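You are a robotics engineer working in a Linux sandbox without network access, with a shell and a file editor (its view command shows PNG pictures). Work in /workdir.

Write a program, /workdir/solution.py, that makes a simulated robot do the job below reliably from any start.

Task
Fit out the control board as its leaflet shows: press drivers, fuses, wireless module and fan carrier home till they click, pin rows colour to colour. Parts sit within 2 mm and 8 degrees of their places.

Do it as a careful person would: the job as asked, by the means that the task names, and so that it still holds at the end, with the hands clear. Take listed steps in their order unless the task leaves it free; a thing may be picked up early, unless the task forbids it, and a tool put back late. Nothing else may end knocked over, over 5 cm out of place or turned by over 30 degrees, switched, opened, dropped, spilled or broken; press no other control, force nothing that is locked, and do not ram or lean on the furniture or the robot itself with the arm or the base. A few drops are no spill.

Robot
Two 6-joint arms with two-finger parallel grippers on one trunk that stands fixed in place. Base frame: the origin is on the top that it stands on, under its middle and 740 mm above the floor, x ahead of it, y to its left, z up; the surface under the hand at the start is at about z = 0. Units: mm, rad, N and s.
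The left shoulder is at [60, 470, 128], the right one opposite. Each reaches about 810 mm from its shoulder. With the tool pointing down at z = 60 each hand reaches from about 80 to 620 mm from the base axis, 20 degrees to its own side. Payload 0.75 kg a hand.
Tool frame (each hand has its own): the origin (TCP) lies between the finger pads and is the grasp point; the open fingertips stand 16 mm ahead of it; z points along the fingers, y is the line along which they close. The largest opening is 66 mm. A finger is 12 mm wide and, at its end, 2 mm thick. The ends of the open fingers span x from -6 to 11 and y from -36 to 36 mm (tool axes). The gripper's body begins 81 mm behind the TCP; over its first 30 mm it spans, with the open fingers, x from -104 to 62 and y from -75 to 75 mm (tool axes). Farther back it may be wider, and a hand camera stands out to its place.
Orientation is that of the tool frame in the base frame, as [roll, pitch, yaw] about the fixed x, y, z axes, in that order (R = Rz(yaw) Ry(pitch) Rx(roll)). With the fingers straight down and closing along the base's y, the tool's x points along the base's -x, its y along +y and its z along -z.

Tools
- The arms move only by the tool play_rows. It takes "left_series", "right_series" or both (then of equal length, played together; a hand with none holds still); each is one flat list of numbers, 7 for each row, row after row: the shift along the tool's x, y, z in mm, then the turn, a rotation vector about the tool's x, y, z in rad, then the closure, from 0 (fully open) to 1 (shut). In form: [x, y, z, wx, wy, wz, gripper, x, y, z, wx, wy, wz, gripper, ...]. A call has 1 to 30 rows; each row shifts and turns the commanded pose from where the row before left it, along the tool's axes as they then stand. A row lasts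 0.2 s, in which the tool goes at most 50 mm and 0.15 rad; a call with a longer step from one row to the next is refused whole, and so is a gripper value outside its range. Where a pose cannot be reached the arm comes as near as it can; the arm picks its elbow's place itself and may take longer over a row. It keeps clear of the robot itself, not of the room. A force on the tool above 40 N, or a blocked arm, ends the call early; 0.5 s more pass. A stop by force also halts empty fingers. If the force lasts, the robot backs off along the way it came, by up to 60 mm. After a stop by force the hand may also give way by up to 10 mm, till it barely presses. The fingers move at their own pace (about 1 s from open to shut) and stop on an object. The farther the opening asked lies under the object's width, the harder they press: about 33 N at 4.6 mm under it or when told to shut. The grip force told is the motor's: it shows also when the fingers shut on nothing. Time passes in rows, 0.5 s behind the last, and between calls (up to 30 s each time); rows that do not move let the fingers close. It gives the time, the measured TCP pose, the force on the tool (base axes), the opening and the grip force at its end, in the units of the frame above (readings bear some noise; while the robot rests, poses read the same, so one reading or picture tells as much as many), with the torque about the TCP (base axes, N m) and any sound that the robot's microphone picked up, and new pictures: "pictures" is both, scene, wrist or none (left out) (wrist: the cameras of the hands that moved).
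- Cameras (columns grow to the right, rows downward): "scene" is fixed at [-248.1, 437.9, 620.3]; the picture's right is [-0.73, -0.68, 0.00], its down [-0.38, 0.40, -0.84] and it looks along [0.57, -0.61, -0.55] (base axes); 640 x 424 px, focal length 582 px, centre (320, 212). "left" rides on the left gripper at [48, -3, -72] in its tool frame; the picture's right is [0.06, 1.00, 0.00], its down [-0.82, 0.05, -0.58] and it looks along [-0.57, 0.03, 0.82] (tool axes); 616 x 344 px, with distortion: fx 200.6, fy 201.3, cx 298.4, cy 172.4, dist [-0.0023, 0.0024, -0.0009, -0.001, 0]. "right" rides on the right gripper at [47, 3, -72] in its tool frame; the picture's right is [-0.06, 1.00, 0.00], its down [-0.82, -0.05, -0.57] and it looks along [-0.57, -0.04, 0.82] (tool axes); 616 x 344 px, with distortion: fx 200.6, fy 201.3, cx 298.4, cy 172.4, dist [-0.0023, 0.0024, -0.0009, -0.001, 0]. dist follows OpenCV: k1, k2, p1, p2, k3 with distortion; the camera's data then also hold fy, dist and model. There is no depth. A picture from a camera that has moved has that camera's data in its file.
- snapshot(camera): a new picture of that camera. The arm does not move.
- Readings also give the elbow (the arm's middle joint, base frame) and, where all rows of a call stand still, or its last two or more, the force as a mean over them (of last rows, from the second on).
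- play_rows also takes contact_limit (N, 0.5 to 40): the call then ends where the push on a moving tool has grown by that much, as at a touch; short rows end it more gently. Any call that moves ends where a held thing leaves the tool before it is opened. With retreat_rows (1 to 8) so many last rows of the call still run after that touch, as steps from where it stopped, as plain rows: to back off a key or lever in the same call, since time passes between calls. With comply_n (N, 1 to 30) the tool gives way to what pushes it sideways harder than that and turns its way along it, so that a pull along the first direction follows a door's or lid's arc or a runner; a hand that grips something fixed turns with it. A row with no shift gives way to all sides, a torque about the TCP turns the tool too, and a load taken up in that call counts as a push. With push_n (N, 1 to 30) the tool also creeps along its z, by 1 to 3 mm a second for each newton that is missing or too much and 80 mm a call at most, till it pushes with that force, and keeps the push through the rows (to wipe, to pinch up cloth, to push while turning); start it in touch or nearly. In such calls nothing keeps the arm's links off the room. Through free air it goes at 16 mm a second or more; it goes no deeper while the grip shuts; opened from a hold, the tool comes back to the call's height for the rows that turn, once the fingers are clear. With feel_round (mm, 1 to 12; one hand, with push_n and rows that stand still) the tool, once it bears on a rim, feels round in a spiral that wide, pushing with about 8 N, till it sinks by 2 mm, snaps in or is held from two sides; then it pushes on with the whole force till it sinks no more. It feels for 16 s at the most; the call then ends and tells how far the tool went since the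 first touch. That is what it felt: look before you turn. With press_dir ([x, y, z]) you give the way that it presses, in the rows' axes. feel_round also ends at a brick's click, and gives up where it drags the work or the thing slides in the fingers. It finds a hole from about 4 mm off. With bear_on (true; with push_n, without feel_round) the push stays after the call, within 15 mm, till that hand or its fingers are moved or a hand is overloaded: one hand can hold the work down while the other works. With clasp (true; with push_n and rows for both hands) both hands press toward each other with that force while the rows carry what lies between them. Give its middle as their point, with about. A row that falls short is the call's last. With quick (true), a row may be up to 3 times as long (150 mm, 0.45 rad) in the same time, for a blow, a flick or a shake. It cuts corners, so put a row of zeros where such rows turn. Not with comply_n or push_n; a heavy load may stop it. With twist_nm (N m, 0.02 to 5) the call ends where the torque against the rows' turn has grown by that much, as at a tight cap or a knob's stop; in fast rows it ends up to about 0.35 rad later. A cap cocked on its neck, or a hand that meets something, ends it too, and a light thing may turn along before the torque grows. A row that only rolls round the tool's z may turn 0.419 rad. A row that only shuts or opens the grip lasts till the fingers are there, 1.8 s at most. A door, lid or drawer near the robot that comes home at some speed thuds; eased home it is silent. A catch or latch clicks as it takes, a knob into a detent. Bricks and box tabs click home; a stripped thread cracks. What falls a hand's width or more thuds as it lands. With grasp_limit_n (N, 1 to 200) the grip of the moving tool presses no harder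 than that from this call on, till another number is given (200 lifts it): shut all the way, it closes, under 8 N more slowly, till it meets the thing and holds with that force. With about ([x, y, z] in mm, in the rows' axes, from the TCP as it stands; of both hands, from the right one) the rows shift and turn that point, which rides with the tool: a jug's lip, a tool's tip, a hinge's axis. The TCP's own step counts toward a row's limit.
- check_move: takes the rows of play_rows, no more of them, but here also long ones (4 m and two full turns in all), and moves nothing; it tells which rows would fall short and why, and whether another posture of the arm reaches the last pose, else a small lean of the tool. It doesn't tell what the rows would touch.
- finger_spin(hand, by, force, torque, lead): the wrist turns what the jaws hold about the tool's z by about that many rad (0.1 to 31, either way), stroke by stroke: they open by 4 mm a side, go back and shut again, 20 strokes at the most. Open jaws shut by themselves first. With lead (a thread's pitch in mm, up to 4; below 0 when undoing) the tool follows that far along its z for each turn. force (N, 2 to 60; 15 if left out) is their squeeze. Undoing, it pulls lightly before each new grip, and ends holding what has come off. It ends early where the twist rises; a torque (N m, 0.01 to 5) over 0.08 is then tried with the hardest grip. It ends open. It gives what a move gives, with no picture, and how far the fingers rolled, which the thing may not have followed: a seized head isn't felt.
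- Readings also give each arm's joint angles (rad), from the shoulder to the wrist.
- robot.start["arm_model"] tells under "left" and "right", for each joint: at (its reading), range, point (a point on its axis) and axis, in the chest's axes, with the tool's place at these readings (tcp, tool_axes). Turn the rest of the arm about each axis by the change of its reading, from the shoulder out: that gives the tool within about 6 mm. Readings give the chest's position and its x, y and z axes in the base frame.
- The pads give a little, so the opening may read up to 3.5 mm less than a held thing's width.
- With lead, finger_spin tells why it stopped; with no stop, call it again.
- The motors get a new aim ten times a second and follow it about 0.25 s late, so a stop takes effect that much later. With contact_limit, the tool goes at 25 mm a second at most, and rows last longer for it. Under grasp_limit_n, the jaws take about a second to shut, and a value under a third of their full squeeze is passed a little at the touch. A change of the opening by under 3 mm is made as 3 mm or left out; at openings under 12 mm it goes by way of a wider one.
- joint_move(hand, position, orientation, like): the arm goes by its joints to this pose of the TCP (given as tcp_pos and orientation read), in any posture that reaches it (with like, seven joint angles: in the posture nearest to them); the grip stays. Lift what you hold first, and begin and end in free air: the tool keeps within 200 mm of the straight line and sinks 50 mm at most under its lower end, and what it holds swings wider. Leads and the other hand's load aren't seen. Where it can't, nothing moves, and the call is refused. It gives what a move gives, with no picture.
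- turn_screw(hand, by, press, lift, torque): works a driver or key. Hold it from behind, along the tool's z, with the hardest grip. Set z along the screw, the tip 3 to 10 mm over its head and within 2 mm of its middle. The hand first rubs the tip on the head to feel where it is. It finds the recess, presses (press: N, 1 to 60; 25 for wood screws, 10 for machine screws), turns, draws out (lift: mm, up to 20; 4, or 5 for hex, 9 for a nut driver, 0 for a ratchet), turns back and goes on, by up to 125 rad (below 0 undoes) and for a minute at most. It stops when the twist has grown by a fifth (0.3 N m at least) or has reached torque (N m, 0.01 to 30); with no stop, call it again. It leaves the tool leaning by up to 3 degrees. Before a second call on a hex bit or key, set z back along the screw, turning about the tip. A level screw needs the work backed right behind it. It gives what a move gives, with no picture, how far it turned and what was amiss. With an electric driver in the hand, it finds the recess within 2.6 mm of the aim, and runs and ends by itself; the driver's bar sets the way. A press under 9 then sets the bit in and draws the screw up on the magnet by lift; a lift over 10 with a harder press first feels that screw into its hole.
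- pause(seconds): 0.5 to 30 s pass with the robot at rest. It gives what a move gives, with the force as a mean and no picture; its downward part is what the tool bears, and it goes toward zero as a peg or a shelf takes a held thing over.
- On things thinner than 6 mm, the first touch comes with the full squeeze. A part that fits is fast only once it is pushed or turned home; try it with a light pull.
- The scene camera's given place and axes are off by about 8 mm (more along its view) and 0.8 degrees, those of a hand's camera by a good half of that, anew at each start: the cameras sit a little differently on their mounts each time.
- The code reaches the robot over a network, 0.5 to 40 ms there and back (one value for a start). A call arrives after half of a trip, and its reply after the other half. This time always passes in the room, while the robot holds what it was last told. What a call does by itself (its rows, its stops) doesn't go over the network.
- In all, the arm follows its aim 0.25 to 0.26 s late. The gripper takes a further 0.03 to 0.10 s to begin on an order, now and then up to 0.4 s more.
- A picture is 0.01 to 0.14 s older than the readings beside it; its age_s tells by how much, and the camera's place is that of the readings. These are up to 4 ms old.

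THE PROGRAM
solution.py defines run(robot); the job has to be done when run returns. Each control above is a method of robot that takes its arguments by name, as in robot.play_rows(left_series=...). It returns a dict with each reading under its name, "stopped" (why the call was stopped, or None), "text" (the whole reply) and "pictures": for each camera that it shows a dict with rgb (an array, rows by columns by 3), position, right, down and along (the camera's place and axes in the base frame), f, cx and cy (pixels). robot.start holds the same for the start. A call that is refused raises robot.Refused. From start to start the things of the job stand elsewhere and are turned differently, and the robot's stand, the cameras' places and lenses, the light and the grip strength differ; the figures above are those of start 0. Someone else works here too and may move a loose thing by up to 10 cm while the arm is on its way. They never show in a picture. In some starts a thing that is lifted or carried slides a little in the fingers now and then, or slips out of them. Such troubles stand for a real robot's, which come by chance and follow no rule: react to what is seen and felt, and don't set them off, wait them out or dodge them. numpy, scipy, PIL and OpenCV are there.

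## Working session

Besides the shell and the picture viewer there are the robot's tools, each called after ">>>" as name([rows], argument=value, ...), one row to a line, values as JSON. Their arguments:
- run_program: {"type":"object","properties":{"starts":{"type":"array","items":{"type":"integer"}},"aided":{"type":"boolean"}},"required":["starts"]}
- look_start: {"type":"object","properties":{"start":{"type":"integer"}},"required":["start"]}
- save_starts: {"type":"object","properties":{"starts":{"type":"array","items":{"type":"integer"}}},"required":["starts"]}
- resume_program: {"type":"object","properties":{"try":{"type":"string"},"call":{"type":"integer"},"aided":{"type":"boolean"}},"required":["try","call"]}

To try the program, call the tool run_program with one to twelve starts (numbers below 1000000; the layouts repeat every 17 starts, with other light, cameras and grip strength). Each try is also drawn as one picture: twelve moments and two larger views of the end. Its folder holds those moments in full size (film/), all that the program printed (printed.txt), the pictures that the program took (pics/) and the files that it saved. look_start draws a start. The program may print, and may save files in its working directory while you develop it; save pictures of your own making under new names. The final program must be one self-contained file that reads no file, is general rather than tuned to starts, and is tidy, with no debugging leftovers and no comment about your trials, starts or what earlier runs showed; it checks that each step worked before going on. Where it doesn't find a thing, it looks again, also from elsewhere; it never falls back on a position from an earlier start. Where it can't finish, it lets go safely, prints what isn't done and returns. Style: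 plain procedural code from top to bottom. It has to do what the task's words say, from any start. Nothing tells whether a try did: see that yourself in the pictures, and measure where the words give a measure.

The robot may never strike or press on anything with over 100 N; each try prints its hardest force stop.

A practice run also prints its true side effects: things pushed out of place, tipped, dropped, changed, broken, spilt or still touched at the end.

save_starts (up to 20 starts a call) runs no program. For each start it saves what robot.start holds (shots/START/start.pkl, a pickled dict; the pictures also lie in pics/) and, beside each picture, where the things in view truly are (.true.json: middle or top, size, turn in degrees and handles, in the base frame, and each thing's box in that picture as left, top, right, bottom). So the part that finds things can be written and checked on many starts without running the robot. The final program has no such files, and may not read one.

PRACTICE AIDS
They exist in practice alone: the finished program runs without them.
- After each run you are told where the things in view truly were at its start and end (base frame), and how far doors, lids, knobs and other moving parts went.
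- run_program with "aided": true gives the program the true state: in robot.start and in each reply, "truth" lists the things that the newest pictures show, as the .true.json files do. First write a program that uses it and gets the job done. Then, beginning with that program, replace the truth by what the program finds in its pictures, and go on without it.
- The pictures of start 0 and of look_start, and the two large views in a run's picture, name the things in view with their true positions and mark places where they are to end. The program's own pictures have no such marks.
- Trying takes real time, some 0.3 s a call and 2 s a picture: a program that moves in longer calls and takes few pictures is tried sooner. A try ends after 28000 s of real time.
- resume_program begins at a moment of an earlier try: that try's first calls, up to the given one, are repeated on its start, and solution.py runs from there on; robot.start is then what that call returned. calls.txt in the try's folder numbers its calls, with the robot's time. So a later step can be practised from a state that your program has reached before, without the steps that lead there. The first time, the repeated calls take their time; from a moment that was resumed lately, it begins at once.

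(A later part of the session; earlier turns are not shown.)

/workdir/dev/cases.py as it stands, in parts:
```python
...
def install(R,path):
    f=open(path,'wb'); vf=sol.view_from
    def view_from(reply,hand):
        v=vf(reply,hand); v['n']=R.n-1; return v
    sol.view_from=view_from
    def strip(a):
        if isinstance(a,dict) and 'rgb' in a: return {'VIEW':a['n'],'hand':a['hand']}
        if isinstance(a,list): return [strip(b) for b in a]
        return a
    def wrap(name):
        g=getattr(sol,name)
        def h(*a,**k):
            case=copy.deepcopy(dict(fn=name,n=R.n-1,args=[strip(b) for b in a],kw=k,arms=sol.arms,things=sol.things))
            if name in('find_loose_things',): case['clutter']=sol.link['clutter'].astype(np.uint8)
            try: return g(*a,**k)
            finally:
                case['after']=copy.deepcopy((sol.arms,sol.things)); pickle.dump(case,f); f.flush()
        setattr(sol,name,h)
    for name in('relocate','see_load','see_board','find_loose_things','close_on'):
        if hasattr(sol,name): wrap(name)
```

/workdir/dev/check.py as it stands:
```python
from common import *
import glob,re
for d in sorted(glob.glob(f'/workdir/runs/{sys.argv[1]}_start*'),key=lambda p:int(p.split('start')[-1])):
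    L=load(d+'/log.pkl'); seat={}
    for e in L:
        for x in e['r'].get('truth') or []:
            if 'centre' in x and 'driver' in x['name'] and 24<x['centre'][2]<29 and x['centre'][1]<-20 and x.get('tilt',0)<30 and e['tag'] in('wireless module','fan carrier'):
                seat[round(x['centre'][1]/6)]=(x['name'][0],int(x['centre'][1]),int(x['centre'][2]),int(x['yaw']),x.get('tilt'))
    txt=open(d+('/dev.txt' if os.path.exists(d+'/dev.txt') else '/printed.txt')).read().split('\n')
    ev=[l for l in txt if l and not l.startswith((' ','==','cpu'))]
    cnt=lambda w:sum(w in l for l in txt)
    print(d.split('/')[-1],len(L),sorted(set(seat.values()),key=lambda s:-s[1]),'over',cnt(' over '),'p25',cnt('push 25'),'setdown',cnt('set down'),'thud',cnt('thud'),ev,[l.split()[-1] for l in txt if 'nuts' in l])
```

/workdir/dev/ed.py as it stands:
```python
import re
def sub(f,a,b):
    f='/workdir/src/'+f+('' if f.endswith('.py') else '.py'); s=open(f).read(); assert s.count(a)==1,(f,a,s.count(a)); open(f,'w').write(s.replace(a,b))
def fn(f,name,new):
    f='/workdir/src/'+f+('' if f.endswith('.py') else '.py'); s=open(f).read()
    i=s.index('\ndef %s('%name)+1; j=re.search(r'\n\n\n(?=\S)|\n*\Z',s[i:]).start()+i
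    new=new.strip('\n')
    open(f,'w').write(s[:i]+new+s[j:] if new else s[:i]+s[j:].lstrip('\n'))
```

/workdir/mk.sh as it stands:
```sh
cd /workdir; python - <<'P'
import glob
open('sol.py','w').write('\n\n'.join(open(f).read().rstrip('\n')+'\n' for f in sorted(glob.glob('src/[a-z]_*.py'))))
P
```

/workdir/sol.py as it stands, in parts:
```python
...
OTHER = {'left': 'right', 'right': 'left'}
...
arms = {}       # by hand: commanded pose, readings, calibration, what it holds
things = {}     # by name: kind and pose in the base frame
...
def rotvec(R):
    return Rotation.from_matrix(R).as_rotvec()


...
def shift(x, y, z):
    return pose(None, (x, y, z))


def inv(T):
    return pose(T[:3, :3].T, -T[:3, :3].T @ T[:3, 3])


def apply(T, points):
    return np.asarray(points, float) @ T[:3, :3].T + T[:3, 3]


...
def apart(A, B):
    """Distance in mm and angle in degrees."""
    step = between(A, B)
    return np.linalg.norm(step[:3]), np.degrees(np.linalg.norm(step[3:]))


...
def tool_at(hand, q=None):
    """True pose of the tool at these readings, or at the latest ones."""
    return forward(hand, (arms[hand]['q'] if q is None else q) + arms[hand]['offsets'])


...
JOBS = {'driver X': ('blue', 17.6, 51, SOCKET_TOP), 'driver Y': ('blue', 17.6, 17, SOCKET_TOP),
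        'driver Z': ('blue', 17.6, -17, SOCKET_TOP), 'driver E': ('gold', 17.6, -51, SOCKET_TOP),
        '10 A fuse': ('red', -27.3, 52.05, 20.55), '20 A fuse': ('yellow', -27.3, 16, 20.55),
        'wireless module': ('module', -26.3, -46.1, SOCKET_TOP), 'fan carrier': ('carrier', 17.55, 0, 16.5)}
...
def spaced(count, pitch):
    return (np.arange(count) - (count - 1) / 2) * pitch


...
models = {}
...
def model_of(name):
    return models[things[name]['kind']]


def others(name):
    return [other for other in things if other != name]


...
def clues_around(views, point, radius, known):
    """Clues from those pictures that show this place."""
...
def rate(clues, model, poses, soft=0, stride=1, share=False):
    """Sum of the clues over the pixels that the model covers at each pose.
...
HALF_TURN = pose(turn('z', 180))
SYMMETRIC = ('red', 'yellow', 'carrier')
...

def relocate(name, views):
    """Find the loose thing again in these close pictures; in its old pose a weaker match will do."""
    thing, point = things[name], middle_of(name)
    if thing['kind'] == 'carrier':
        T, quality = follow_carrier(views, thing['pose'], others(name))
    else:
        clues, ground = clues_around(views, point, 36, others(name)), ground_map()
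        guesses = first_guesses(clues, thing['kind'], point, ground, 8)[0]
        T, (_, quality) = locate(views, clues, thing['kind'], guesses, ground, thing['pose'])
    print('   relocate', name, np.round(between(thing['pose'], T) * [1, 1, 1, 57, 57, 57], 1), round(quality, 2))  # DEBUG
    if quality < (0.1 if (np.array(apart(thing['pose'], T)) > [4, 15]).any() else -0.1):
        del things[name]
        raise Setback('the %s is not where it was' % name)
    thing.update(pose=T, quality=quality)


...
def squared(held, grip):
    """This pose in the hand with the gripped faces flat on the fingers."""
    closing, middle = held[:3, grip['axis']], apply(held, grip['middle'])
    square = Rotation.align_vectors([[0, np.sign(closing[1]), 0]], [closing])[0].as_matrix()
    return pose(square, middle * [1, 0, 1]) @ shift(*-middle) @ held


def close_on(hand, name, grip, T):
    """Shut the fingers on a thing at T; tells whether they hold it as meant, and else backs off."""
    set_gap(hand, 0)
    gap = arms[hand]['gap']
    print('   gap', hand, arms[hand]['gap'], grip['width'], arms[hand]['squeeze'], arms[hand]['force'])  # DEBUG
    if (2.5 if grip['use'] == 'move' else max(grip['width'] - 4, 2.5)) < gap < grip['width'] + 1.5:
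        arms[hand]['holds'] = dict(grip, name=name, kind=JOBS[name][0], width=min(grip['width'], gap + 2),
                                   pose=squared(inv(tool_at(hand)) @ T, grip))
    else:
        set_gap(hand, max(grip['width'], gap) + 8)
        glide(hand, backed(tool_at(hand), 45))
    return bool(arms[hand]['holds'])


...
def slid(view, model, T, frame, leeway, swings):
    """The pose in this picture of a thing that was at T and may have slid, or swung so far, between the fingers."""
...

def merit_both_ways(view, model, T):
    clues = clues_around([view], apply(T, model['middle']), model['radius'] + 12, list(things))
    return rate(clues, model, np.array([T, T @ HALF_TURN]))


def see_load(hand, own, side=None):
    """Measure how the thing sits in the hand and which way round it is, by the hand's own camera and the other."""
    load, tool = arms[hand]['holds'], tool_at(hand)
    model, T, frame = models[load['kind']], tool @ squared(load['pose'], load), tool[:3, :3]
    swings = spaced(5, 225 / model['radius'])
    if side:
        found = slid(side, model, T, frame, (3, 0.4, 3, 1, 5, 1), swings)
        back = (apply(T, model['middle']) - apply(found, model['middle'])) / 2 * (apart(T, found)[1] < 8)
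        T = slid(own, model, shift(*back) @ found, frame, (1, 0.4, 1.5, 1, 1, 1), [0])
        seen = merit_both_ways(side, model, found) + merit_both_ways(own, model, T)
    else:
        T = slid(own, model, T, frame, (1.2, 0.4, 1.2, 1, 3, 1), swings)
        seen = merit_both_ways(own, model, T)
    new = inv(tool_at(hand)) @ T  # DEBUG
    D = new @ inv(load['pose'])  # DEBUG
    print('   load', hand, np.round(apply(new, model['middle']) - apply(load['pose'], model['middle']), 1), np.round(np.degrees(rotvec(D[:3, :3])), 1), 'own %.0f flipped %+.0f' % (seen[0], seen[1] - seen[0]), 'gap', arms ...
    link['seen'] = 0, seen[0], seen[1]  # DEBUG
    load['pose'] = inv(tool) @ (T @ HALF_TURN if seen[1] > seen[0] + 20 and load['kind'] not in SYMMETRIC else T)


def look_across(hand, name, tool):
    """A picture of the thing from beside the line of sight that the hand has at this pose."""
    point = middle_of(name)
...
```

```bash
cd /workdir/dev; cat > e2.py <<'EOF'
from ed import *
fn('h_work','merit_both_ways','')
sub('h_work','''def relocate(name, views):''','''def way_round(views, model, T):
    """How much better the colours suit the part at T than turned half round."""
    clues = clues_around(views, apply(T, model['middle']), model['radius'] + 12, [name for name in things if name not in JOBS])
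    return rate(clues, model, np.array([T, T @ HALF_TURN])) @ [1, -1]


def relocate(name, views):''')
sub('h_work','''    thing.update(pose=T, quality=quality)
''','''    thing.update(pose=T, sure=way_round(views, model_of(name), T))
''')
sub('h_work','''        arms[hand]['holds'] = dict(grip, name=name, kind=JOBS[name][0], width=min(grip['width'], gap + 2),
                                   pose=squared(inv(tool_at(hand)) @ T, grip))''','''        arms[hand]['holds'] = dict(grip, name=name, kind=JOBS[name][0], width=min(grip['width'], gap + 2),
                                   pose=squared(inv(tool_at(hand)) @ T, grip),
                                   sure=(arms[OTHER[hand]]['holds'] or things[name])['sure'])''')
fn('h_work','see_load','''
def see_load(hand, own, side=None):
    """Measure how the thing sits in the hand; seen also from the side, it shows once more which way round it is."""
    load, tool = arms[hand]['holds'], tool_at(hand)
    model, T, frame = models[load['kind']], tool @ squared(load['pose'], load), tool[:3, :3]
    swings = spaced(5, 225 / model['radius'])
    if side:
        found = slid(side, model, T, frame, (3, 0.4, 3, 1, 5, 1), swings)
        back = (apply(T, model['middle']) - apply(found, model['middle'])) / 2 * (apart(T, found)[1] < 8)
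        T = slid(own, model, shift(*back) @ found, frame, (1, 0.4, 1.5, 1, 1, 1), [0])
        print('   sure', round(load['sure']), round(way_round([side], model, found)), round(way_round([own], model, T)))  # DEBUG
        load['sure'] += way_round([side], model, found) + way_round([own], model, T)
    else:
        T = slid(own, model, T, frame, (1.2, 0.4, 1.2, 1, 3, 1), swings)
    new = inv(tool_at(hand)) @ T  # DEBUG
    D = new @ inv(load['pose'])  # DEBUG
    print('   load', hand, np.round(apply(new, model['middle']) - apply(load['pose'], model['middle']), 1), np.round(np.degrees(rotvec(D[:3, :3])), 1), 'gap', arms[hand]['gap'])  # DEBUG
    if side and load['sure'] < 0 and load['kind'] not in SYMMETRIC:
        print('   FLIPPED')  # DEBUG
        T, load['sure'] = T @ HALF_TURN, -load['sure']
    load['pose'] = inv(tool) @ T
''')
EOF
python e2.py; sh ../mk.sh; grep -n "quality" ../src/*.py | grep -v DEBUG; cat cases.py
```

```text
../src/e_find.py:139:            T, quality = follow_carrier(near, start, others('fan carrier'))
../src/e_find.py:141:            if quality > 0.15 and quality + clearness > best:
../src/e_find.py:142:                things['fan carrier'], best = dict(kind='carrier', pose=T), quality + clearness
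../src/e_find.py:232:    for kind, T, (total, quality) in sorted(found, key=lambda each: -each[2][0] * abs(each[2][1])):
../src/e_find.py:235:        if quality > least and all(np.linalg.norm(middle - other) > 12 for other in taken):
../src/e_find.py:237:            things.update({name: dict(kind=kind, pose=T, quality=quality) for name in names[:1]})
../src/h_work.py:29:        T, quality = follow_carrier(views, thing['pose'], others(name))
../src/h_work.py:33:        T, (_, quality) = locate(views, clues, thing['kind'], guesses, ground, thing['pose'])
../src/h_work.py:35:    if quality < (0.1 if (np.array(apart(thing['pose'], T)) > [4, 15]).any() else -0.1):
"""record the vision calls of a run (live or replayed) as cases"""
import sys; sys.path[:0]=['/workdir','/workdir/dev']
import sol,pickle,copy,numpy as np
def install(R,path):
    f=open(path,'wb'); vf=sol.view_from
    def view_from(reply,hand):
        v=vf(reply,hand); v['n']=R.n-1; return v
    sol.view_from=view_from
    def strip(a):
        if isinstance(a,dict) and 'rgb' in a: return {'VIEW':a['n'],'hand':a['hand']}
        if isinstance(a,list): return [strip(b) for b in a]
        return a
    def wrap(name):
        g=getattr(sol,name)
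        def h(*a,**k):
            case=copy.deepcopy(dict(fn=name,n=R.n-1,args=[strip(b) for b in a],kw=k,arms=sol.arms,things=sol.things))
            if name in('find_loose_things',): case['clutter']=sol.link['clutter'].astype(np.uint8)
            try: return g(*a,**k)
            finally:
                case['after']=copy.deepcopy((sol.arms,sol.things)); pickle.dump(case,f); f.flush()
        setattr(sol,name,h)
    for name in('relocate','see_load','see_board','find_loose_things','close_on'):
        if hasattr(sol,name): wrap(name)
```

```bash
cd /workdir/dev; cat > e3.py <<'EOF'
from ed import *
fn('h_work','way_round','''
def way_round(views, name, T):
    """How much better the colours suit the part at T than turned half round."""
    model = models[JOBS[name][0]]
    clues = clues_around(views, apply(T, model['middle']), model['radius'] + 12, others(name))
    return rate(clues, model, np.array([T, T @ HALF_TURN])) @ [1, -1]
''')
sub('h_work','sure=way_round(views, model_of(name), T)','sure=way_round(views, name, T)')
sub('h_work',"round(way_round([side], model, found)), round(way_round([own], model, T))","round(way_round([side], load['name'], found)), round(way_round([own], load['name'], T))")
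sub('h_work',"load['sure'] += way_round([side], model, found) + way_round([own], model, T)","load['sure'] += way_round([side], load['name'], found) + way_round([own], load['name'], T)")
sub('e_find',"dict(kind=kind, pose=T, quality=quality) for","dict(kind=kind, pose=T) for")
EOF
python e3.py; sh ../mk.sh; cd ..; grep -n -B12 -A3 "sits badly" runs/031_start172/dev.txt | cut -c1-170; echo; grep -n -B12 -A3 "grip missed" runs/031_start173/dev.txt | cut -c1-170
```

```text
186-   board [-0.34 -0.66  0.06  0.01 -0.05 -0.21]
187-   load right [ 0.1 -0.1  0.3] [-0.3  0.2  0. ] own 728 flipped -234 gap 19.0
188-   board [-0.36 -0.73 -0.25 -0.01 -0.04 -0.04]
189-   over [-0.31  0.68  7.44  0.14 -0.33  0.2 ]
190-   STOPPED right stopped in row 5 (right hand): it sank and bears again, or is held from two sides; the commanded pose is now the measured one 19.0 [-3.7 -3.9 -0.5]
191-   push 20 ['h: [1.4, -0.3, -4.5]'] [-3.7 -3.9 -0.5] 19.0
192-   now [ 1.58  0.89  2.49  1.27 -1.03 -0.17]
193-   push 25 [] [-0.5 -6.7 26.7] 19.0
194-   STOPPED right stopped in row 1 (right hand): the force on the tool changed by as much as was asked; the commanded pose now lies on the row's line, as far along as 
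195-   eased [-3.4 -2.9 -0.6]
196-   now [ 1.94  1.    0.05  1.65 -1.28 -0.12]
197-   load right [ 2.8  0.4 -3.3] [ 1.  12.6 -0.7] own 715 flipped -421 gap 19.0
198:wireless module: it sits badly in the fingers
199-   set down right [235.   0.   6.] [-0.27  0.02 -0.96]
200-   relocate wireless module [ 0.2 -0.7 -0.1 -0.   0.  -1.7] 0.46
201-== wireless module 1 call 300 cpu 105

183-   over [-0.17  0.37  7.46 -0.04  0.02 -0.33]
184-   HEARD ['heard: snap']
185-   STOPPED right stopped in row 5 (right hand): it sank and bears again, or is held from two sides; the commanded pose is now the measured one 4.2 [-0.3 -0.4  5.1]
186-   push 20 ['ch: [0.0, 0.1, -5.6]'] [-0.3 -0.4  5.1] 4.2
187-   now [-0.18  0.93  0.25  0.69 -0.48 -0.26]
188-== wireless module 0 call 263 cpu 123
189-   grip right seat 0 5.1 5 [-0.46  0.24 -0.85] [337.   3.  26.]
190-   relocate wireless module [ 0.7  0.2  0.3 -3.3 -0.9  0.1] 0.41
191-   grip right seat 0 3.5 5 [-0.4   0.09 -0.91] [336.   5.  26.]
192-   relocate wireless module [-0.3 -0.1  0.2 -0.2 -0.4  0.1] 0.41
193-   at [ 1.97 -0.41 -2.37  0.01 -0.   -0.  ] [-3.8 -4.1 -3.6]
194-   gap right 14.8 25.4 32.3 [ 1.4  2.4 -0.9]
195:wireless module: the grip missed
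196-== wireless module 1 call 276 cpu 126
197-   grip right seat 0 3.9 5 [-0.41  0.09 -0.91] [336.   5.  26.]
198-   relocate wireless module [ -5.   -5.    2.8   2.1 -11.    2.7] 0.14
```

>>> run_program(starts=[176,180,181,182,183,184], aided=true)

```text
start 176: the program ran to its end; ended at 633 s after 277 calls; force stops 0; side effects: none; picture: runs/032_start176/film.png
truly, at the start (base frame, mm): blue motor driver middle [251.0, 3.0, 7.0], turned -107.0 degrees; blue motor driver middle [195.0, -98.0, 7.0], turned 139.0 degrees; blue motor driver middle [449.0, 103.0, 7.0], turned -29.0 degrees; gold motor driver middle [425.0, -14.0, 7.0], turned -63.0 degrees; red fuse middle [277.0, 93.0, 4.0], turned -104.0 degrees; yellow fuse middle [471.0, 56.0, 3.0], turned 70.0 degrees; wireless module middle [432.0, -144.0, 7.0], turned -171.0 degrees; fan carrier middle [270.0, -272.0, 24.0], turned -27.0 degrees; spare gear middle [331.0, 284.0, 25.0], turned -90.0 degrees; cover nut middle [331.0, 429.0, 97.0], turned -90.0 degrees; board leaflet middle [621.0, -166.0, 133.0], turned -92.0 degrees; extruder cover middle [331.0, 474.0, 85.0], turned -90.0 degrees; stripped gear middle [331.0, 463.0, 68.0], turned -84.0 degrees
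truly, at the end (base frame, mm): blue motor driver middle [349.0, -75.0, 26.0], turned -90.0 degrees; red fuse middle [304.0, -74.0, 23.0], turned 90.0 degrees; yellow fuse middle [304.0, -110.0, 23.0], turned 90.0 degrees; wireless module middle [305.0, -172.0, 21.0], turned -90.0 degrees; fan carrier middle [349.0, -126.0, 32.0], turned 90.0 degrees

start 180: the program ran to its end; ended at 748 s after 318 calls; force stops 0; side effects: none; picture: runs/032_start180/film.png
truly, at the start (base frame, mm): blue motor driver middle [175.0, -140.0, 7.0], turned -111.0 degrees; blue motor driver middle [442.0, -158.0, 7.0], turned 15.0 degrees; blue motor driver middle [459.0, 51.0, 7.0], turned 95.0 degrees; red fuse middle [242.0, -54.0, 3.0], turned -49.0 degrees; yellow fuse middle [236.0, 6.0, 3.0], turned 95.0 degrees; wireless module middle [424.0, -41.0, 7.0], turned 65.0 degrees; fan carrier middle [322.0, -360.0, 24.0], turned -167.0 degrees; spare gear middle [331.0, 284.0, 25.0], turned -90.0 degrees; board leaflet middle [594.0, -47.0, 133.0], turned -88.0 degrees; cover nut middle [331.0, 429.0, 97.0], turned -90.0 degrees; stripped gear middle [331.0, 463.0, 68.0], turned -84.0 degrees; extruder cover middle [331.0, 474.0, 85.0], turned -90.0 degrees
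truly, at the end (base frame, mm): blue motor driver middle [349.0, -76.0, 26.0], turned -90.0 degrees; blue motor driver middle [349.0, -109.0, 26.0], turned -90.0 degrees; red fuse middle [304.0, -74.0, 23.0], turned 90.0 degrees; yellow fuse middle [304.0, -110.0, 23.0], turned 90.0 degrees; wireless module middle [306.0, -172.0, 21.0], turned -90.0 degrees; fan carrier middle [349.0, -126.0, 32.0], turned -90.0 degrees; spare gear middle [331.0, 284.0, 25.0], turned -90.0 degrees

start 181: the program ran to its end; ended at 603 s after 269 calls; force stops 0; side effects: none; picture: runs/032_start181/film.png
truly, at the start (base frame, mm): blue motor driver middle [179.0, -75.0, 7.0], turned -132.0 degrees; blue motor driver middle [241.0, 4.0, 7.0], turned 14.0 degrees; blue motor driver middle [219.0, 91.0, 7.0], turned 28.0 degrees; gold motor driver middle [431.0, 132.0, 7.0], turned -57.0 degrees; red fuse middle [399.0, 8.0, 3.0], turned -154.0 degrees; yellow fuse middle [506.0, 82.0, 3.0], turned 108.0 degrees; wireless module middle [238.0, -42.0, 7.0], turned 130.0 degrees; fan carrier middle [431.0, -228.0, 24.0], turned -113.0 degrees; spare gear middle [331.0, 284.0, 25.0], turned -90.0 degrees; cover nut middle [331.0, 428.0, 97.0], turned -90.0 degrees; board leaflet middle [608.0, -204.0, 133.0], turned -89.0 degrees; stripped gear middle [331.0, 463.0, 68.0], turned -84.0 degrees; extruder cover middle [331.0, 474.0, 85.0], turned -90.0 degrees
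truly, at the end (base frame, mm): red fuse middle [304.0, -74.0, 23.0], turned 90.0 degrees; yellow fuse middle [304.0, -110.0, 23.0], turned 90.0 degrees; wireless module middle [305.0, -173.0, 21.0], turned -90.0 degrees; fan carrier middle [349.0, -126.0, 32.0], turned -90.0 degrees; cover nut middle [331.0, 428.0, 97.0], turned -90.0 degrees; extruder cover middle [331.0, 474.0, 85.0], turned -90.0 degrees; stripped gear middle [331.0, 463.0, 68.0], turned -84.0 degrees; spare gear middle [331.0, 284.0, 25.0], turned -90.0 degrees; cover nut middle [331.0, 518.0, 97.0], turned -90.0 degrees; board leaflet middle [608.0, -204.0, 133.0], turned -89.0 degrees

start 182: the program ran to its end; ended at 1005 s after 374 calls; force stops 0; side effects: none; picture: runs/032_start182/film.png
truly, at the start (base frame, mm): blue motor driver middle [471.0, -138.0, 7.0], turned 65.0 degrees; blue motor driver middle [451.0, 173.0, 7.0], turned -91.0 degrees; blue motor driver middle [378.0, -46.0, 7.0], turned 168.0 degrees; gold motor driver middle [264.0, 34.0, 7.0], turned 134.0 degrees; red fuse middle [224.0, 93.0, 3.0], turned -46.0 degrees; yellow fuse middle [499.0, 107.0, 3.0], turned -137.0 degrees; wireless module middle [435.0, -226.0, 7.0], turned 77.0 degrees; fan carrier middle [202.0, -187.0, 24.0], turned -60.0 degrees; spare gear middle [331.0, 234.0, 25.0], turned -90.0 degrees; cover nut middle [331.0, 379.0, 97.0], turned -90.0 degrees; board leaflet middle [615.0, -245.0, 133.0], turned -87.0 degrees; stripped gear middle [331.0, 413.0, 68.0], turned -84.0 degrees; extruder cover middle [331.0, 424.0, 85.0], turned -90.0 degrees
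truly, at the end (base frame, mm): blue motor driver middle [349.0, -125.0, 26.0], turned -90.0 degrees; blue motor driver middle [349.0, -159.0, 25.0], turned -90.0 degrees; red fuse middle [304.0, -124.0, 23.0], turned 90.0 degrees; yellow fuse middle [304.0, -160.0, 23.0], turned 90.0 degrees; wireless module middle [306.0, -222.0, 21.0], turned -90.0 degrees; fan carrier middle [349.0, -176.0, 32.0], turned 90.0 degrees; cover nut middle [331.0, 379.0, 97.0], turned -90.0 degrees; extruder cover middle [331.0, 424.0, 85.0], turned -90.0 degrees; stripped gear middle [331.0, 413.0, 68.0], turned -84.0 degrees; cover nut middle [331.0, 469.0, 97.0], turned -90.0 degrees; spare gear middle [331.0, 234.0, 25.0], turned -90.0 degrees; board leaflet middle [615.0, -245.0, 133.0], turned -87.0 degrees

start 183: the program ran to its end; ended at 764 s after 330 calls; force stops 0; side effects: none; picture: runs/032_start183/film.png
truly, at the start (base frame, mm): blue motor driver middle [99.0, 72.0, 7.0], turned 105.0 degrees; blue motor driver middle [260.0, 31.0, 7.0], turned 168.0 degrees; blue motor driver middle [435.0, -229.0, 7.0], turned -29.0 degrees; gold motor driver middle [259.0, 251.0, 7.0], turned -169.0 degrees; red fuse middle [438.0, 8.0, 3.0], turned -72.0 degrees; yellow fuse middle [219.0, -123.0, 3.0], turned 118.0 degrees; wireless module middle [390.0, 186.0, 9.0], turned -108.0 degrees; fan carrier middle [285.0, -318.0, 24.0], turned 17.0 degrees; spare gear middle [331.0, 284.0, 25.0], turned -90.0 degrees; board leaflet middle [593.0, -142.0, 133.0], turned -92.0 degrees; extruder cover middle [331.0, 474.0, 85.0], turned -90.0 degrees; cover nut middle [331.0, 518.0, 97.0], turned -90.0 degrees
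truly, at the end (base frame, mm): red fuse middle [304.0, -74.0, 23.0], turned 90.0 degrees; yellow fuse middle [304.0, -110.0, 23.0], turned 90.0 degrees; wireless module middle [305.0, -173.0, 21.0], turned -90.0 degrees; fan carrier middle [349.0, -126.0, 32.0], turned 90.0 degrees; cover nut middle [331.0, 428.0, 97.0], turned -90.0 degrees; extruder cover middle [331.0, 474.0, 85.0], turned -90.0 degrees; cover nut middle [331.0, 518.0, 97.0], turned -90.0 degrees; board leaflet middle [593.0, -142.0, 133.0], turned -92.0 degrees

start 184: the program ran to its end; ended at 784 s after 336 calls; force stops 1, the hardest at 46 N; side effects: none; picture: runs/032_start184/film.png
truly, at the start (base frame, mm): blue motor driver middle [266.0, -71.0, 11.0], turned 80.0 degrees; blue motor driver middle [404.0, -138.0, 7.0], turned 44.0 degrees; blue motor driver middle [372.0, -233.0, 7.0], turned 102.0 degrees; gold motor driver middle [286.0, -35.0, 17.0], turned -39.0 degrees; red fuse middle [149.0, -277.0, 3.0], turned -147.0 degrees; yellow fuse middle [379.0, 21.0, 3.0], turned -108.0 degrees; wireless module middle [117.0, -219.0, 7.0], turned 51.0 degrees; fan carrier middle [333.0, -482.0, 24.0], turned -91.0 degrees; extruder cover middle [281.0, 374.0, 85.0], turned -90.0 degrees; cover nut middle [281.0, 329.0, 97.0], turned -90.0 degrees; extruder leaflet middle [585.0, 374.0, 133.0], turned -90.0 degrees; spare gear middle [281.0, 184.0, 25.0], turned -90.0 degrees; board leaflet middle [557.0, -237.0, 133.0], turned -84.0 degrees
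truly, at the end (base frame, mm): blue motor driver middle [299.0, -209.0, 25.0], turned -90.0 degrees; blue motor driver middle [299.0, -243.0, 25.0], turned -90.0 degrees; red fuse middle [254.0, -174.0, 23.0], turned 90.0 degrees; yellow fuse middle [254.0, -211.0, 23.0], turned 90.0 degrees; wireless module middle [255.0, -272.0, 21.0], turned -90.0 degrees; fan carrier middle [299.0, -226.0, 32.0], turned 90.0 degrees; cover nut middle [281.0, 329.0, 97.0], turned -90.0 degrees; extruder cover middle [281.0, 374.0, 85.0], turned -90.0 degrees; spare gear middle [281.0, 184.0, 25.0], turned -90.0 degrees; board leaflet middle [557.0, -237.0, 133.0], turned -84.0 degrees; extruder leaflet middle [585.0, 374.0, 133.0], turned -90.0 degrees
```

```bash
cd /workdir/dev; python check.py 032; cd ..; grep -h "sure\|FLIP" runs/032*/dev.txt | awk '{printf "%s %s %s | ", $2,$3,$4} END{print ""}'; grep -n -B10 -A10 "40 N\|above 40\|force on the tool" runs/032_start184/dev.txt | grep -v "changed by" | cut -c1-200 | head -60; cat runs/032_start184/printed.txt | tail -5
```

```text
032_start176 278 [('b', -75, 26, -90, 1), ('b', -109, 25, -90, 0), ('b', -143, 25, -90, 0), ('g', -177, 25, -90, 0)] over 8 p25 0 setdown 0 thud 0 ['all parts are home'] ['0.43]']
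032_start180 319 [('b', -76, 26, -90, 1), ('b', -109, 26, -90, 1), ('b', -143, 25, -91, 0), ('g', -177, 25, -91, 0)] over 8 p25 0 setdown 2 thud 0 ['10 A fuse: the 10 A fuse is not where it was', 'all parts are home'] ['0.39]']
032_start181 270 [('b', -76, 25, -90, 0), ('b', -110, 25, -90, 0), ('b', -143, 25, -90, 0), ('g', -177, 25, -90, 0)] over 8 p25 0 setdown 0 thud 0 ['all parts are home'] ['0.51]']
032_start182 375 [('b', -125, 26, -90, 0), ('b', -159, 25, -90, 0), ('b', -193, 25, -90, 1), ('g', -227, 25, -90, 0)] over 8 p25 0 setdown 2 thud 0 ['driver Y: the driver Y is not where it was', 'driver E: the driver E is not where it was', 'driver E: no way to grip the driver E', 'wireless module: no way to grip the wireless module', 'wireless module: no way to grip the wireless module', 'right hand: no free way', 'all parts are home'] ['0.51]']
032_start183 331 [('b', -75, 26, -91, 0), ('b', -109, 25, -90, 0), ('b', -144, 25, -90, 0), ('g', -177, 26, -90, 0)] over 8 p25 0 setdown 4 thud 0 ['20 A fuse: the 20 A fuse is not where it was', 'all parts are home'] ['0.49]']
032_start184 337 [('b', -175, 25, -90, 0), ('b', -209, 25, -90, 0), ('b', -243, 25, -90, 0), ('g', -277, 25, -90, 0)] over 8 p25 0 setdown 3 thud 0 ['wireless module: it slipped from the right hand', 'fan carrier: it slipped from the right hand', 'all parts are home'] [']']
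313 121 53 | right stopped in | 335 127 70 | right stopped in | 460 117 67 | right stopped in | 636 206 43 | right stopped in | 15 -3 9 | right stopped in | 17 0 12 | right stopped in | 641 38 430 | right stopped in | right stopped in | 178 -13 47 | right stopped in | 177 103 47 | right stopped in | 185 99 39 | right stopped in | 463 147 23 | right stopped in | -10 -8 2 | right stopped in | 6 -6 0 | right stopped in | 532 29 321 | right stopped in | right stopped in | 187 127 27 | right stopped in | 345 118 36 | right stopped in | 205 106 37 | right stopped in | 588 148 60 | right stopped in | -19 -1 -10 | right stopped in | 30 -9 7 | right stopped in | 471 21 421 | right stopped in | right stopped in | 202 113 30 | right stopped in | 188 111 23 | right stopped in | 227 107 39 | right stopped in | 282 104 70 | right stopped in | 11 1 -9 | right stopped in | 8 5 2 | right stopped in | 524 24 369 | right stopped in | right stopped in | 286 110 45 | right stopped in | 333 98 31 | right stopped in | 221 105 50 | right stopped in | 191 126 30 | right stopped in | 7 0 10 | right stopped in | 6 8 14 | right stopped in | 605 3 203 | right stopped in | right stopped in | 223 130 40 | right stopped in | 302 103 15 | right stopped in | 216 113 40 | right stopped in | -5 -200 22 |    | right stopped in | 21 -2 1 | right stopped in | 17 4 2 | right stopped in | right stopped in | 413 52 165 | right stopped in | right stopped in | right stopped in | right stopped in | 
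203-   load right [0.  0.  0.3] [ 0.6  0.7 -0.4] gap 19.2
204-   board [ 0.5  -0.17 -0.29  0.   -0.01 -0.05]
205-   load right [0.1 0.  0.5] [ 0.2 -1.2  0. ] gap 19.2
206-   board [ 0.5  -0.28  0.   -0.01  0.    0.  ]
207-   over [-0.22  0.54  7.34 -0.03 -0.01 -0.14]
208-   HEARD ['heard: snap']
209-   STOPPED right stopped in row 5 (right hand): it sank and bears again, or is held from two sides; the commanded pose is now the measured one 19.2 [ 0.  -2.2  2. ]
210-   push 20 ['h: [-0.8, 0.0, -5.5]'] [ 0.  -2.2  2. ] 19.2
211-   now [-0.21  0.65 -0.28  0.18 -1.01 -0.14]
212-== fan carrier 0 call 292 cpu 99
213:   STOPPED right stopped in row 4 (right hand): the force on the tool passed its limit at 46 N (the readings are from after the stop); the commanded pose is now the measured one 4.5 [-0.3  0.1  8.
214-   push 15 [] [-0.3  0.1  8.1] 4.5
215-   pressed on wireless module [ 0.3 -0.  -0.6]
216-== fan carrier 0 call 296 cpu 99
217-   grip right seat 0 0.0 5 [-0.01  0.02 -1.  ] [ 326. -488.   58.]
218-   fan 0.54 2801
219-   relocate fan carrier [-0.2 -0.5  0.1 -0.4  0.6 -0.2] 0.74
220-   grip right seat 0 0.1 5 [-0.02  0.01 -1.  ] [ 327. -488.   58.]
221-   fan 0.58 6877
222-   relocate fan carrier [-0.  -0.3 -0.4 -0.2  0.1 -0. ] 0.76
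223-   at [ 0.54 -0.46  0.13  0.   -0.   -0.  ] [ 1.1 -0.4  5.6]
```

```bash
cd /workdir; grep -v "load \|board \|HEARD\|STOPPED\|push \|now \|over \|sure\|offered" runs/032_start182/dev.txt | cut -c1-150 | sed -n 1,130p; grep -h -B1 "push 15" runs/03[12]*/dev.txt | cut -c1-200 | grep -v "^--\|=="
```

```text
   nuts [333. 425.   0.] [350.21   0.51]
   fan 0.54 10369
   carrier [ 204. -188.] 0.65 0.15
   fan -0.09 3907
   carrier [ 181. -157.] 0.48 -0.23
   fan -0.34 5403
   carrier [ 245. -264.] 0.36 -0.68
   fan 0.76 2617
   carrier [119. 401.] 0.35 -0.22
   fan 0.0 6839
   carrier [325. 195.] 0.27 -0.26
== driver X 0 call 23 cpu 42
   tray [330.98  60.4    7.01] tilt 0 q 0.00
   leaflet [ 621.73 -246.5   131.97] tilt 0 q 0.00
   second leaflet [639.38 426.34 131.99] tilt 0 q 0.00
   extruder [332.68 424.66  53.  ] tilt 0 q 0.00
   fan carrier [ 204.15 -188.     24.87] tilt 1 q 0.00
   driver X [378.62 -43.32   7.74] tilt 101 q 0.00
   driver Y [ 473.28 -135.48    7.77] tilt 101 q 0.00
   20 A fuse [499.62 109.54   2.19] tilt 90 q 0.00
   driver Z [449.76 175.38   7.54] tilt 101 q 0.00
   driver E [264.53  34.73   7.86] tilt 101 q 0.00
   wireless module [ 437.61 -224.64    6.83] tilt 0 q 0.00
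   10 A fuse [223.97  93.88   2.83] tilt 90 q 0.00
   grip left pass 0 2.0 5 [ 0. -0. -1.] [450. 183.  20.]
   relocate driver X [-1.2 -0.2  0.4 -0.1  0.1 -0.1] 0.54
   grip left pass 0 2.0 5 [-0.  0. -1.] [451. 182.  20.]
   relocate driver X [ 0.2  0.1  0.5  0.   0.1 -0. ] 0.54
   at [ 0.35  0.25  0.43  0.    0.   -0.  ] [-4.8  3.4  2.6]
   gap left 19.0 20.3 33.0 [-4.1  2.9  2.4]
   gap right 9.1 11.2 32.9 [0.4 0.1 1.9]
== driver Y 0 call 54 cpu 49
   grip left pass 0 7.8 5 [ 0.2  -0.04 -0.98] [383. -44.  22.]
   relocate driver Y [-11.   -0.3  -8.8 -46.9 -45.6  67.9] -0.78
driver Y: the driver Y is not where it was
== driver Y 1 call 59 cpu 50
   fan 0.48 5048
   carrier [ 203. -189.] 0.6 0.06
   fan 0.0 0
   carrier [ 211. -180.] 0.38 0.0
   fan -0.3 4363
   carrier [ 235. -218.] 0.35 -0.6
   fan -0.42 3803
   carrier [334. 276.] 0.27 -0.84
   fan -0.78 3453
   carrier [363. 193.] 0.26 -1.56
   grip right pass 0 2.0 5 [ 0.  0. -1.] [450. -87.  20.]
   relocate driver Y [-0.9  0.   0.3  0.1 -0.1 -0. ] 0.57
   grip right pass 0 2.0 5 [ 0.  0. -1.] [450. -88.  20.]
   relocate driver Y [-0.5  0.1 -0.2 -0.   0.4  0.1] 0.52
   at [-0.4   0.02  0.17 -0.   -0.   -0.  ] [1.8 1.3 4.3]
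   gap right 19.0 20.3 33.3 [2.5 3.  8.7]
   set down right [225. -18.   9.] [-0.  0. -1.]
   relocate driver Y [-0.4 -0.2  0.6 -0.   0.2  0. ] 0.51
   grip left pass 0 2.0 5 [-0. -0. -1.] [226. -19.  20.]
   relocate driver Y [ 1.6  0.1  0.3 -0.   0.7  0.2] 0.56
   grip left pass 0 2.0 5 [-0. -0. -1.] [226. -17.  20.]
   relocate driver Y [ 0.2 -0.1 -0.  -0.1 -0.6 -0. ] 0.57
   at [-0.43  0.41 -0.41 -0.01  0.   -0.  ] [-4.9 14.   0.2]
   gap left 19.2 20.3 32.3 [-0.3  4.7  1.5]
   gap right 9.1 11.2 32.6 [-3.  -4.   2.9]
== driver Z 0 call 116 cpu 76
   grip right pass 0 4.3 5 [ 0.08  0.19 -0.98] [ 472. -138.   22.]
   relocate driver Z [ 0.4  0.9 -1.3  0.   0.6  0. ] 0.56
   grip right pass 0 4.3 5 [ 0.09  0.19 -0.98] [ 471. -139.   21.]
   relocate driver Z [-0.4 -0.1  0.1  0.  -0.1 -0.1] 0.55
   at [ 0.04  0.25 -0.04 -0.01  0.    0.  ] [ 0.2 -0.1  3.4]
   gap right 19.0 20.3 33.1 [2.5 1.  8.7]
   set down right [225. -18.   9.] [-0.18  0.11 -0.98]
   relocate driver Z [ 0.2  0.  -0.2 -0.  -0.2 -0. ] 0.51
   grip left pass 0 2.0 5 [ 0.  0. -1.] [227. -19.  20.]
   relocate driver Z [ 1.9 -0.   0.2  0.1  0.1  0.1] 0.56
   grip left pass 0 2.0 5 [-0. -0. -1.] [227. -17.  20.]
   relocate driver Z [-0.3 -0.1 -0.  -0.   0.3  0. ] 0.57
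   at [ 0.56  0.22  0.15 -0.    0.01 -0.  ] [-3.6  8.2  1.5]
   gap left 19.2 20.3 33.1 [-1.8  4.7  2.3]
   gap right 9.1 11.2 33.4 [-1.5 -4.2  1.5]
== driver E 0 call 167 cpu 84
   fan 0.48 4663
   carrier [ 203. -189.] 0.57 0.06
   fan 0.0 0
   carrier [ 223. -211.] 0.36 -0.44
   fan -0.32 4534
   carrier [ 236. -215.] 0.34 -0.64
   fan -0.62 3495
   carrier [357. 202.] 0.27 -1.23
   fan -0.43 3727
   carrier [334. 277.] 0.27 -0.85
   grip right pass 0 6.0 5 [-0. -0. -1.] [ 277. -251.   27.]
   relocate driver E [ 14.8  -5.6   0.9   0.    0.  172.5] -0.23
driver E: the driver E is not where it was
== driver E 1 call 184 cpu 103
   fan 0.48 4876
   carrier [ 203. -189.] 0.59 0.03
   fan 0.34 191
   carrier [ 186. -181.] 0.38 0.02
   fan -0.34 4609
   carrier [ 237. -216.] 0.33 -0.68
   fan -0.62 3707
   carrier [361. 200.] 0.27 -1.25
   fan -0.53 3747
   carrier [324. 283.] 0.27 -1.05
driver E: no way to grip the driver E
== driver E 2 call 198 cpu 121
   fan 0.49 5811
   carrier [ 204. -189.] 0.64 0.08
   fan 0.14 3709
   carrier [ 197. -200.] 0.43 -0.03
   fan 0.76 837
   carrier [ 125. -482.] 0.35 0.08
   fan -0.42 5145
   carrier [ 224. -214.] 0.34 -0.83
   fan -0.72 3258
   carrier [334. 280.] 0.3 -1.44
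   grip left pass 0 7.5 5 [ 0.15 -0.15 -0.98] [268.  32.  22.]
   relocate driver E [-0.2  0.3 -0.1 -0.   0.5  0.1] 0.56
   grip left pass 0 7.5 5 [ 0.14 -0.15 -0.98] [268.  32.  22.]
   relocate driver E [ 0.1  0.   0.3  0.  -0.2 -0. ] 0.59
   at [ 0.14 -0.07  0.86 -0.   -0.    0.  ] [-3.4  8.   0.1]
   gap left 19.0 20.3 33.3 [-4.3  9.  -0.5]
   gap right 9.1 11.2 33.2 [-5.9 -4.8  1.8]
== 10 A fuse 0 call 244 cpu 145
   grip left pass 1 1.0 5 [-0.  0. -1.] [225.  94.  17.]
   relocate 10 A fuse [-0.1 -0.3 -0.3  0.1  0.1 -0.1] 0.67
   grip left pass 1 1.0 5 [-0.  0. -1.] [225.  94.  17.]
   relocate 10 A fuse [-0.  -0.3 -0.2  0.1 -0.   0. ] 0.69
   at [ 0.03  0.25 -0.16 -0.    0.    0.  ] [ 1.  -0.8  8.7]
   gap left 17.8 19 32.9 [-1.1  2.   7.7]
   gap right 4.0 4.85 33.7 [-3.2 -2.4  2.1]
== 20 A fuse 0 call 273 cpu 149
   push 15 [] [-5.6 -6.2 20.4] 5.4
   push 15 [] [ -7.3 -10.8  19. ] 5.7
   push 15 [] [-2.6 -1.6 18.3] 4.6
   push 15 [] [-2.7 -4.5 17.1] 4.9
   push 15 [] [-2.  -4.1 17.4] 4.8
   push 15 [] [-1.9 -4.4 17.9] 5.2
   push 15 [] [-3.1 -4.4 16.2] 5.4
   push 15 [] [-3.4 -6.  18. ] 5.3
   push 15 [] [-2.3 -2.5 18.2] 4.4
   STOPPED right stopped in row 4 (right hand): the force on the tool passed its limit at 46 N (the readings are from after the stop); the commanded pose is now the measured one 4.5 [-0.3  0.1  8.1]
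   push 15 [] [-0.3  0.1  8.1] 4.5
```

```bash
cd /workdir; grep -v "load \|board \|HEARD\|STOPPED\|push \|now \|over \|sure\|offered" runs/032_start182/dev.txt | cut -c1-150 | sed -n 130,220p
```

```text
== 20 A fuse 0 call 273 cpu 149
   grip left pass 1 1.0 5 [-0. -0. -1.] [500. 109.  17.]
   relocate 20 A fuse [-0.1 -1.   0.1 -0.5 -0.2 -0.3] 0.66
   grip left pass 1 1.0 5 [-0. -0. -1.] [499. 108.  16.]
   relocate 20 A fuse [-0.   0.1 -0.   0.5  0.   0.1] 0.65
   at [ 0.4  -0.91  0.04  0.    0.   -0.  ] [ 5.4 -3.9 18.3]
   gap left 17.8 19 33.3 [-10.3   5.3   8.9]
   gap right 4.2 4.85 32.7 [-2.3 -3.   1.1]
== wireless module 0 call 305 cpu 154
   grip right move 1 11.2 5 [ 0.36  0.23 -0.91] [ 143. -133.   29.]
   relocate wireless module [15.5  2.6  1.6  0.  -0.1 -1.4] 0.22
   grip right move 1 11.2 5 [ 0.36  0.22 -0.91] [ 155. -122.   31.]
   relocate wireless module [  10.6   -3.2    2.8   25.6 -110.3 -113.6] 0.22
wireless module: no way to grip the wireless module
== wireless module 1 call 310 cpu 159
   fan 0.49 4558
   carrier [ 203. -189.] 0.62 0.05
   fan -0.26 109
   carrier [ 190. -184.] 0.38 -0.53
   fan -0.27 4368
   carrier [ 232. -213.] 0.37 -0.54
   fan -0.6 3717
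   carrier [359. 203.] 0.27 -1.2
   fan -0.47 3912
   carrier [328. 281.] 0.27 -0.93
   grip right seat 1 10.1 5 [-0.41 -0.24 -0.88] [ 170. -116.   25.]
   relocate wireless module [-17.   -1.4   0.9   0.2   0.1 -88.3] 0.23
wireless module: no way to grip the wireless module
right hand: no free way
== wireless module 2 call 327 cpu 173
   fan 0.46 7892
   carrier [ 204. -188.] 0.66 0.16
   fan 0.2 3967
   carrier [ 189. -166.] 0.39 -0.1
   fan 0.47 7425
   carrier [ 204. -190.] 0.39 0.16
   fan -0.3 3198
   carrier [ 264. -554.] 0.24 -0.6
   fan 0.0 0
   carrier [ 170. -562.] 0.18 0.0
   grip right seat 0 0.0 5 [ 0. -0. -1.] [ 438. -221.   23.]
   relocate wireless module [-0.1  1.  -0.1  0.  -0.   0. ] 0.18
   grip right seat 0 0.0 5 [ 0. -0. -1.] [ 438. -222.   23.]
   relocate wireless module [-0.2 -0.1  0.1 -0.1 -0.  -0.4] 0.23
   at [-0.56 -0.03  0.59  0.    0.   -0.  ] [-8.7 -4.8 -0.1]
   gap right 24.2 25.4 33.0 [-9.  -5.3 -0.4]
== fan carrier 0 call 356 cpu 183
   grip right seat 0 0.0 5 [-0.02 -0.02 -1.  ] [ 207. -191.   57.]
   fan 0.63 3667
   relocate fan carrier [ 0.4  1.4  0.9  0.6 -0.9 -0.1] 0.46
   grip right seat 0 0.0 5 [-0.02  0.   -1.  ] [ 206. -190.   57.]
   fan 0.65 9336
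   relocate fan carrier [ 0.5 -0.1 -0.2 -0.1 -0.4  0. ] 0.31
   at [ 0.5   0.48  0.03 -0.   -0.   -0.  ] [-4.7 -6.6 -1.3]
   gap right 39.0 39.8 33.2 [-4.2 -6.9 -0.2]
all parts are home
cpu 188 mem 328
```

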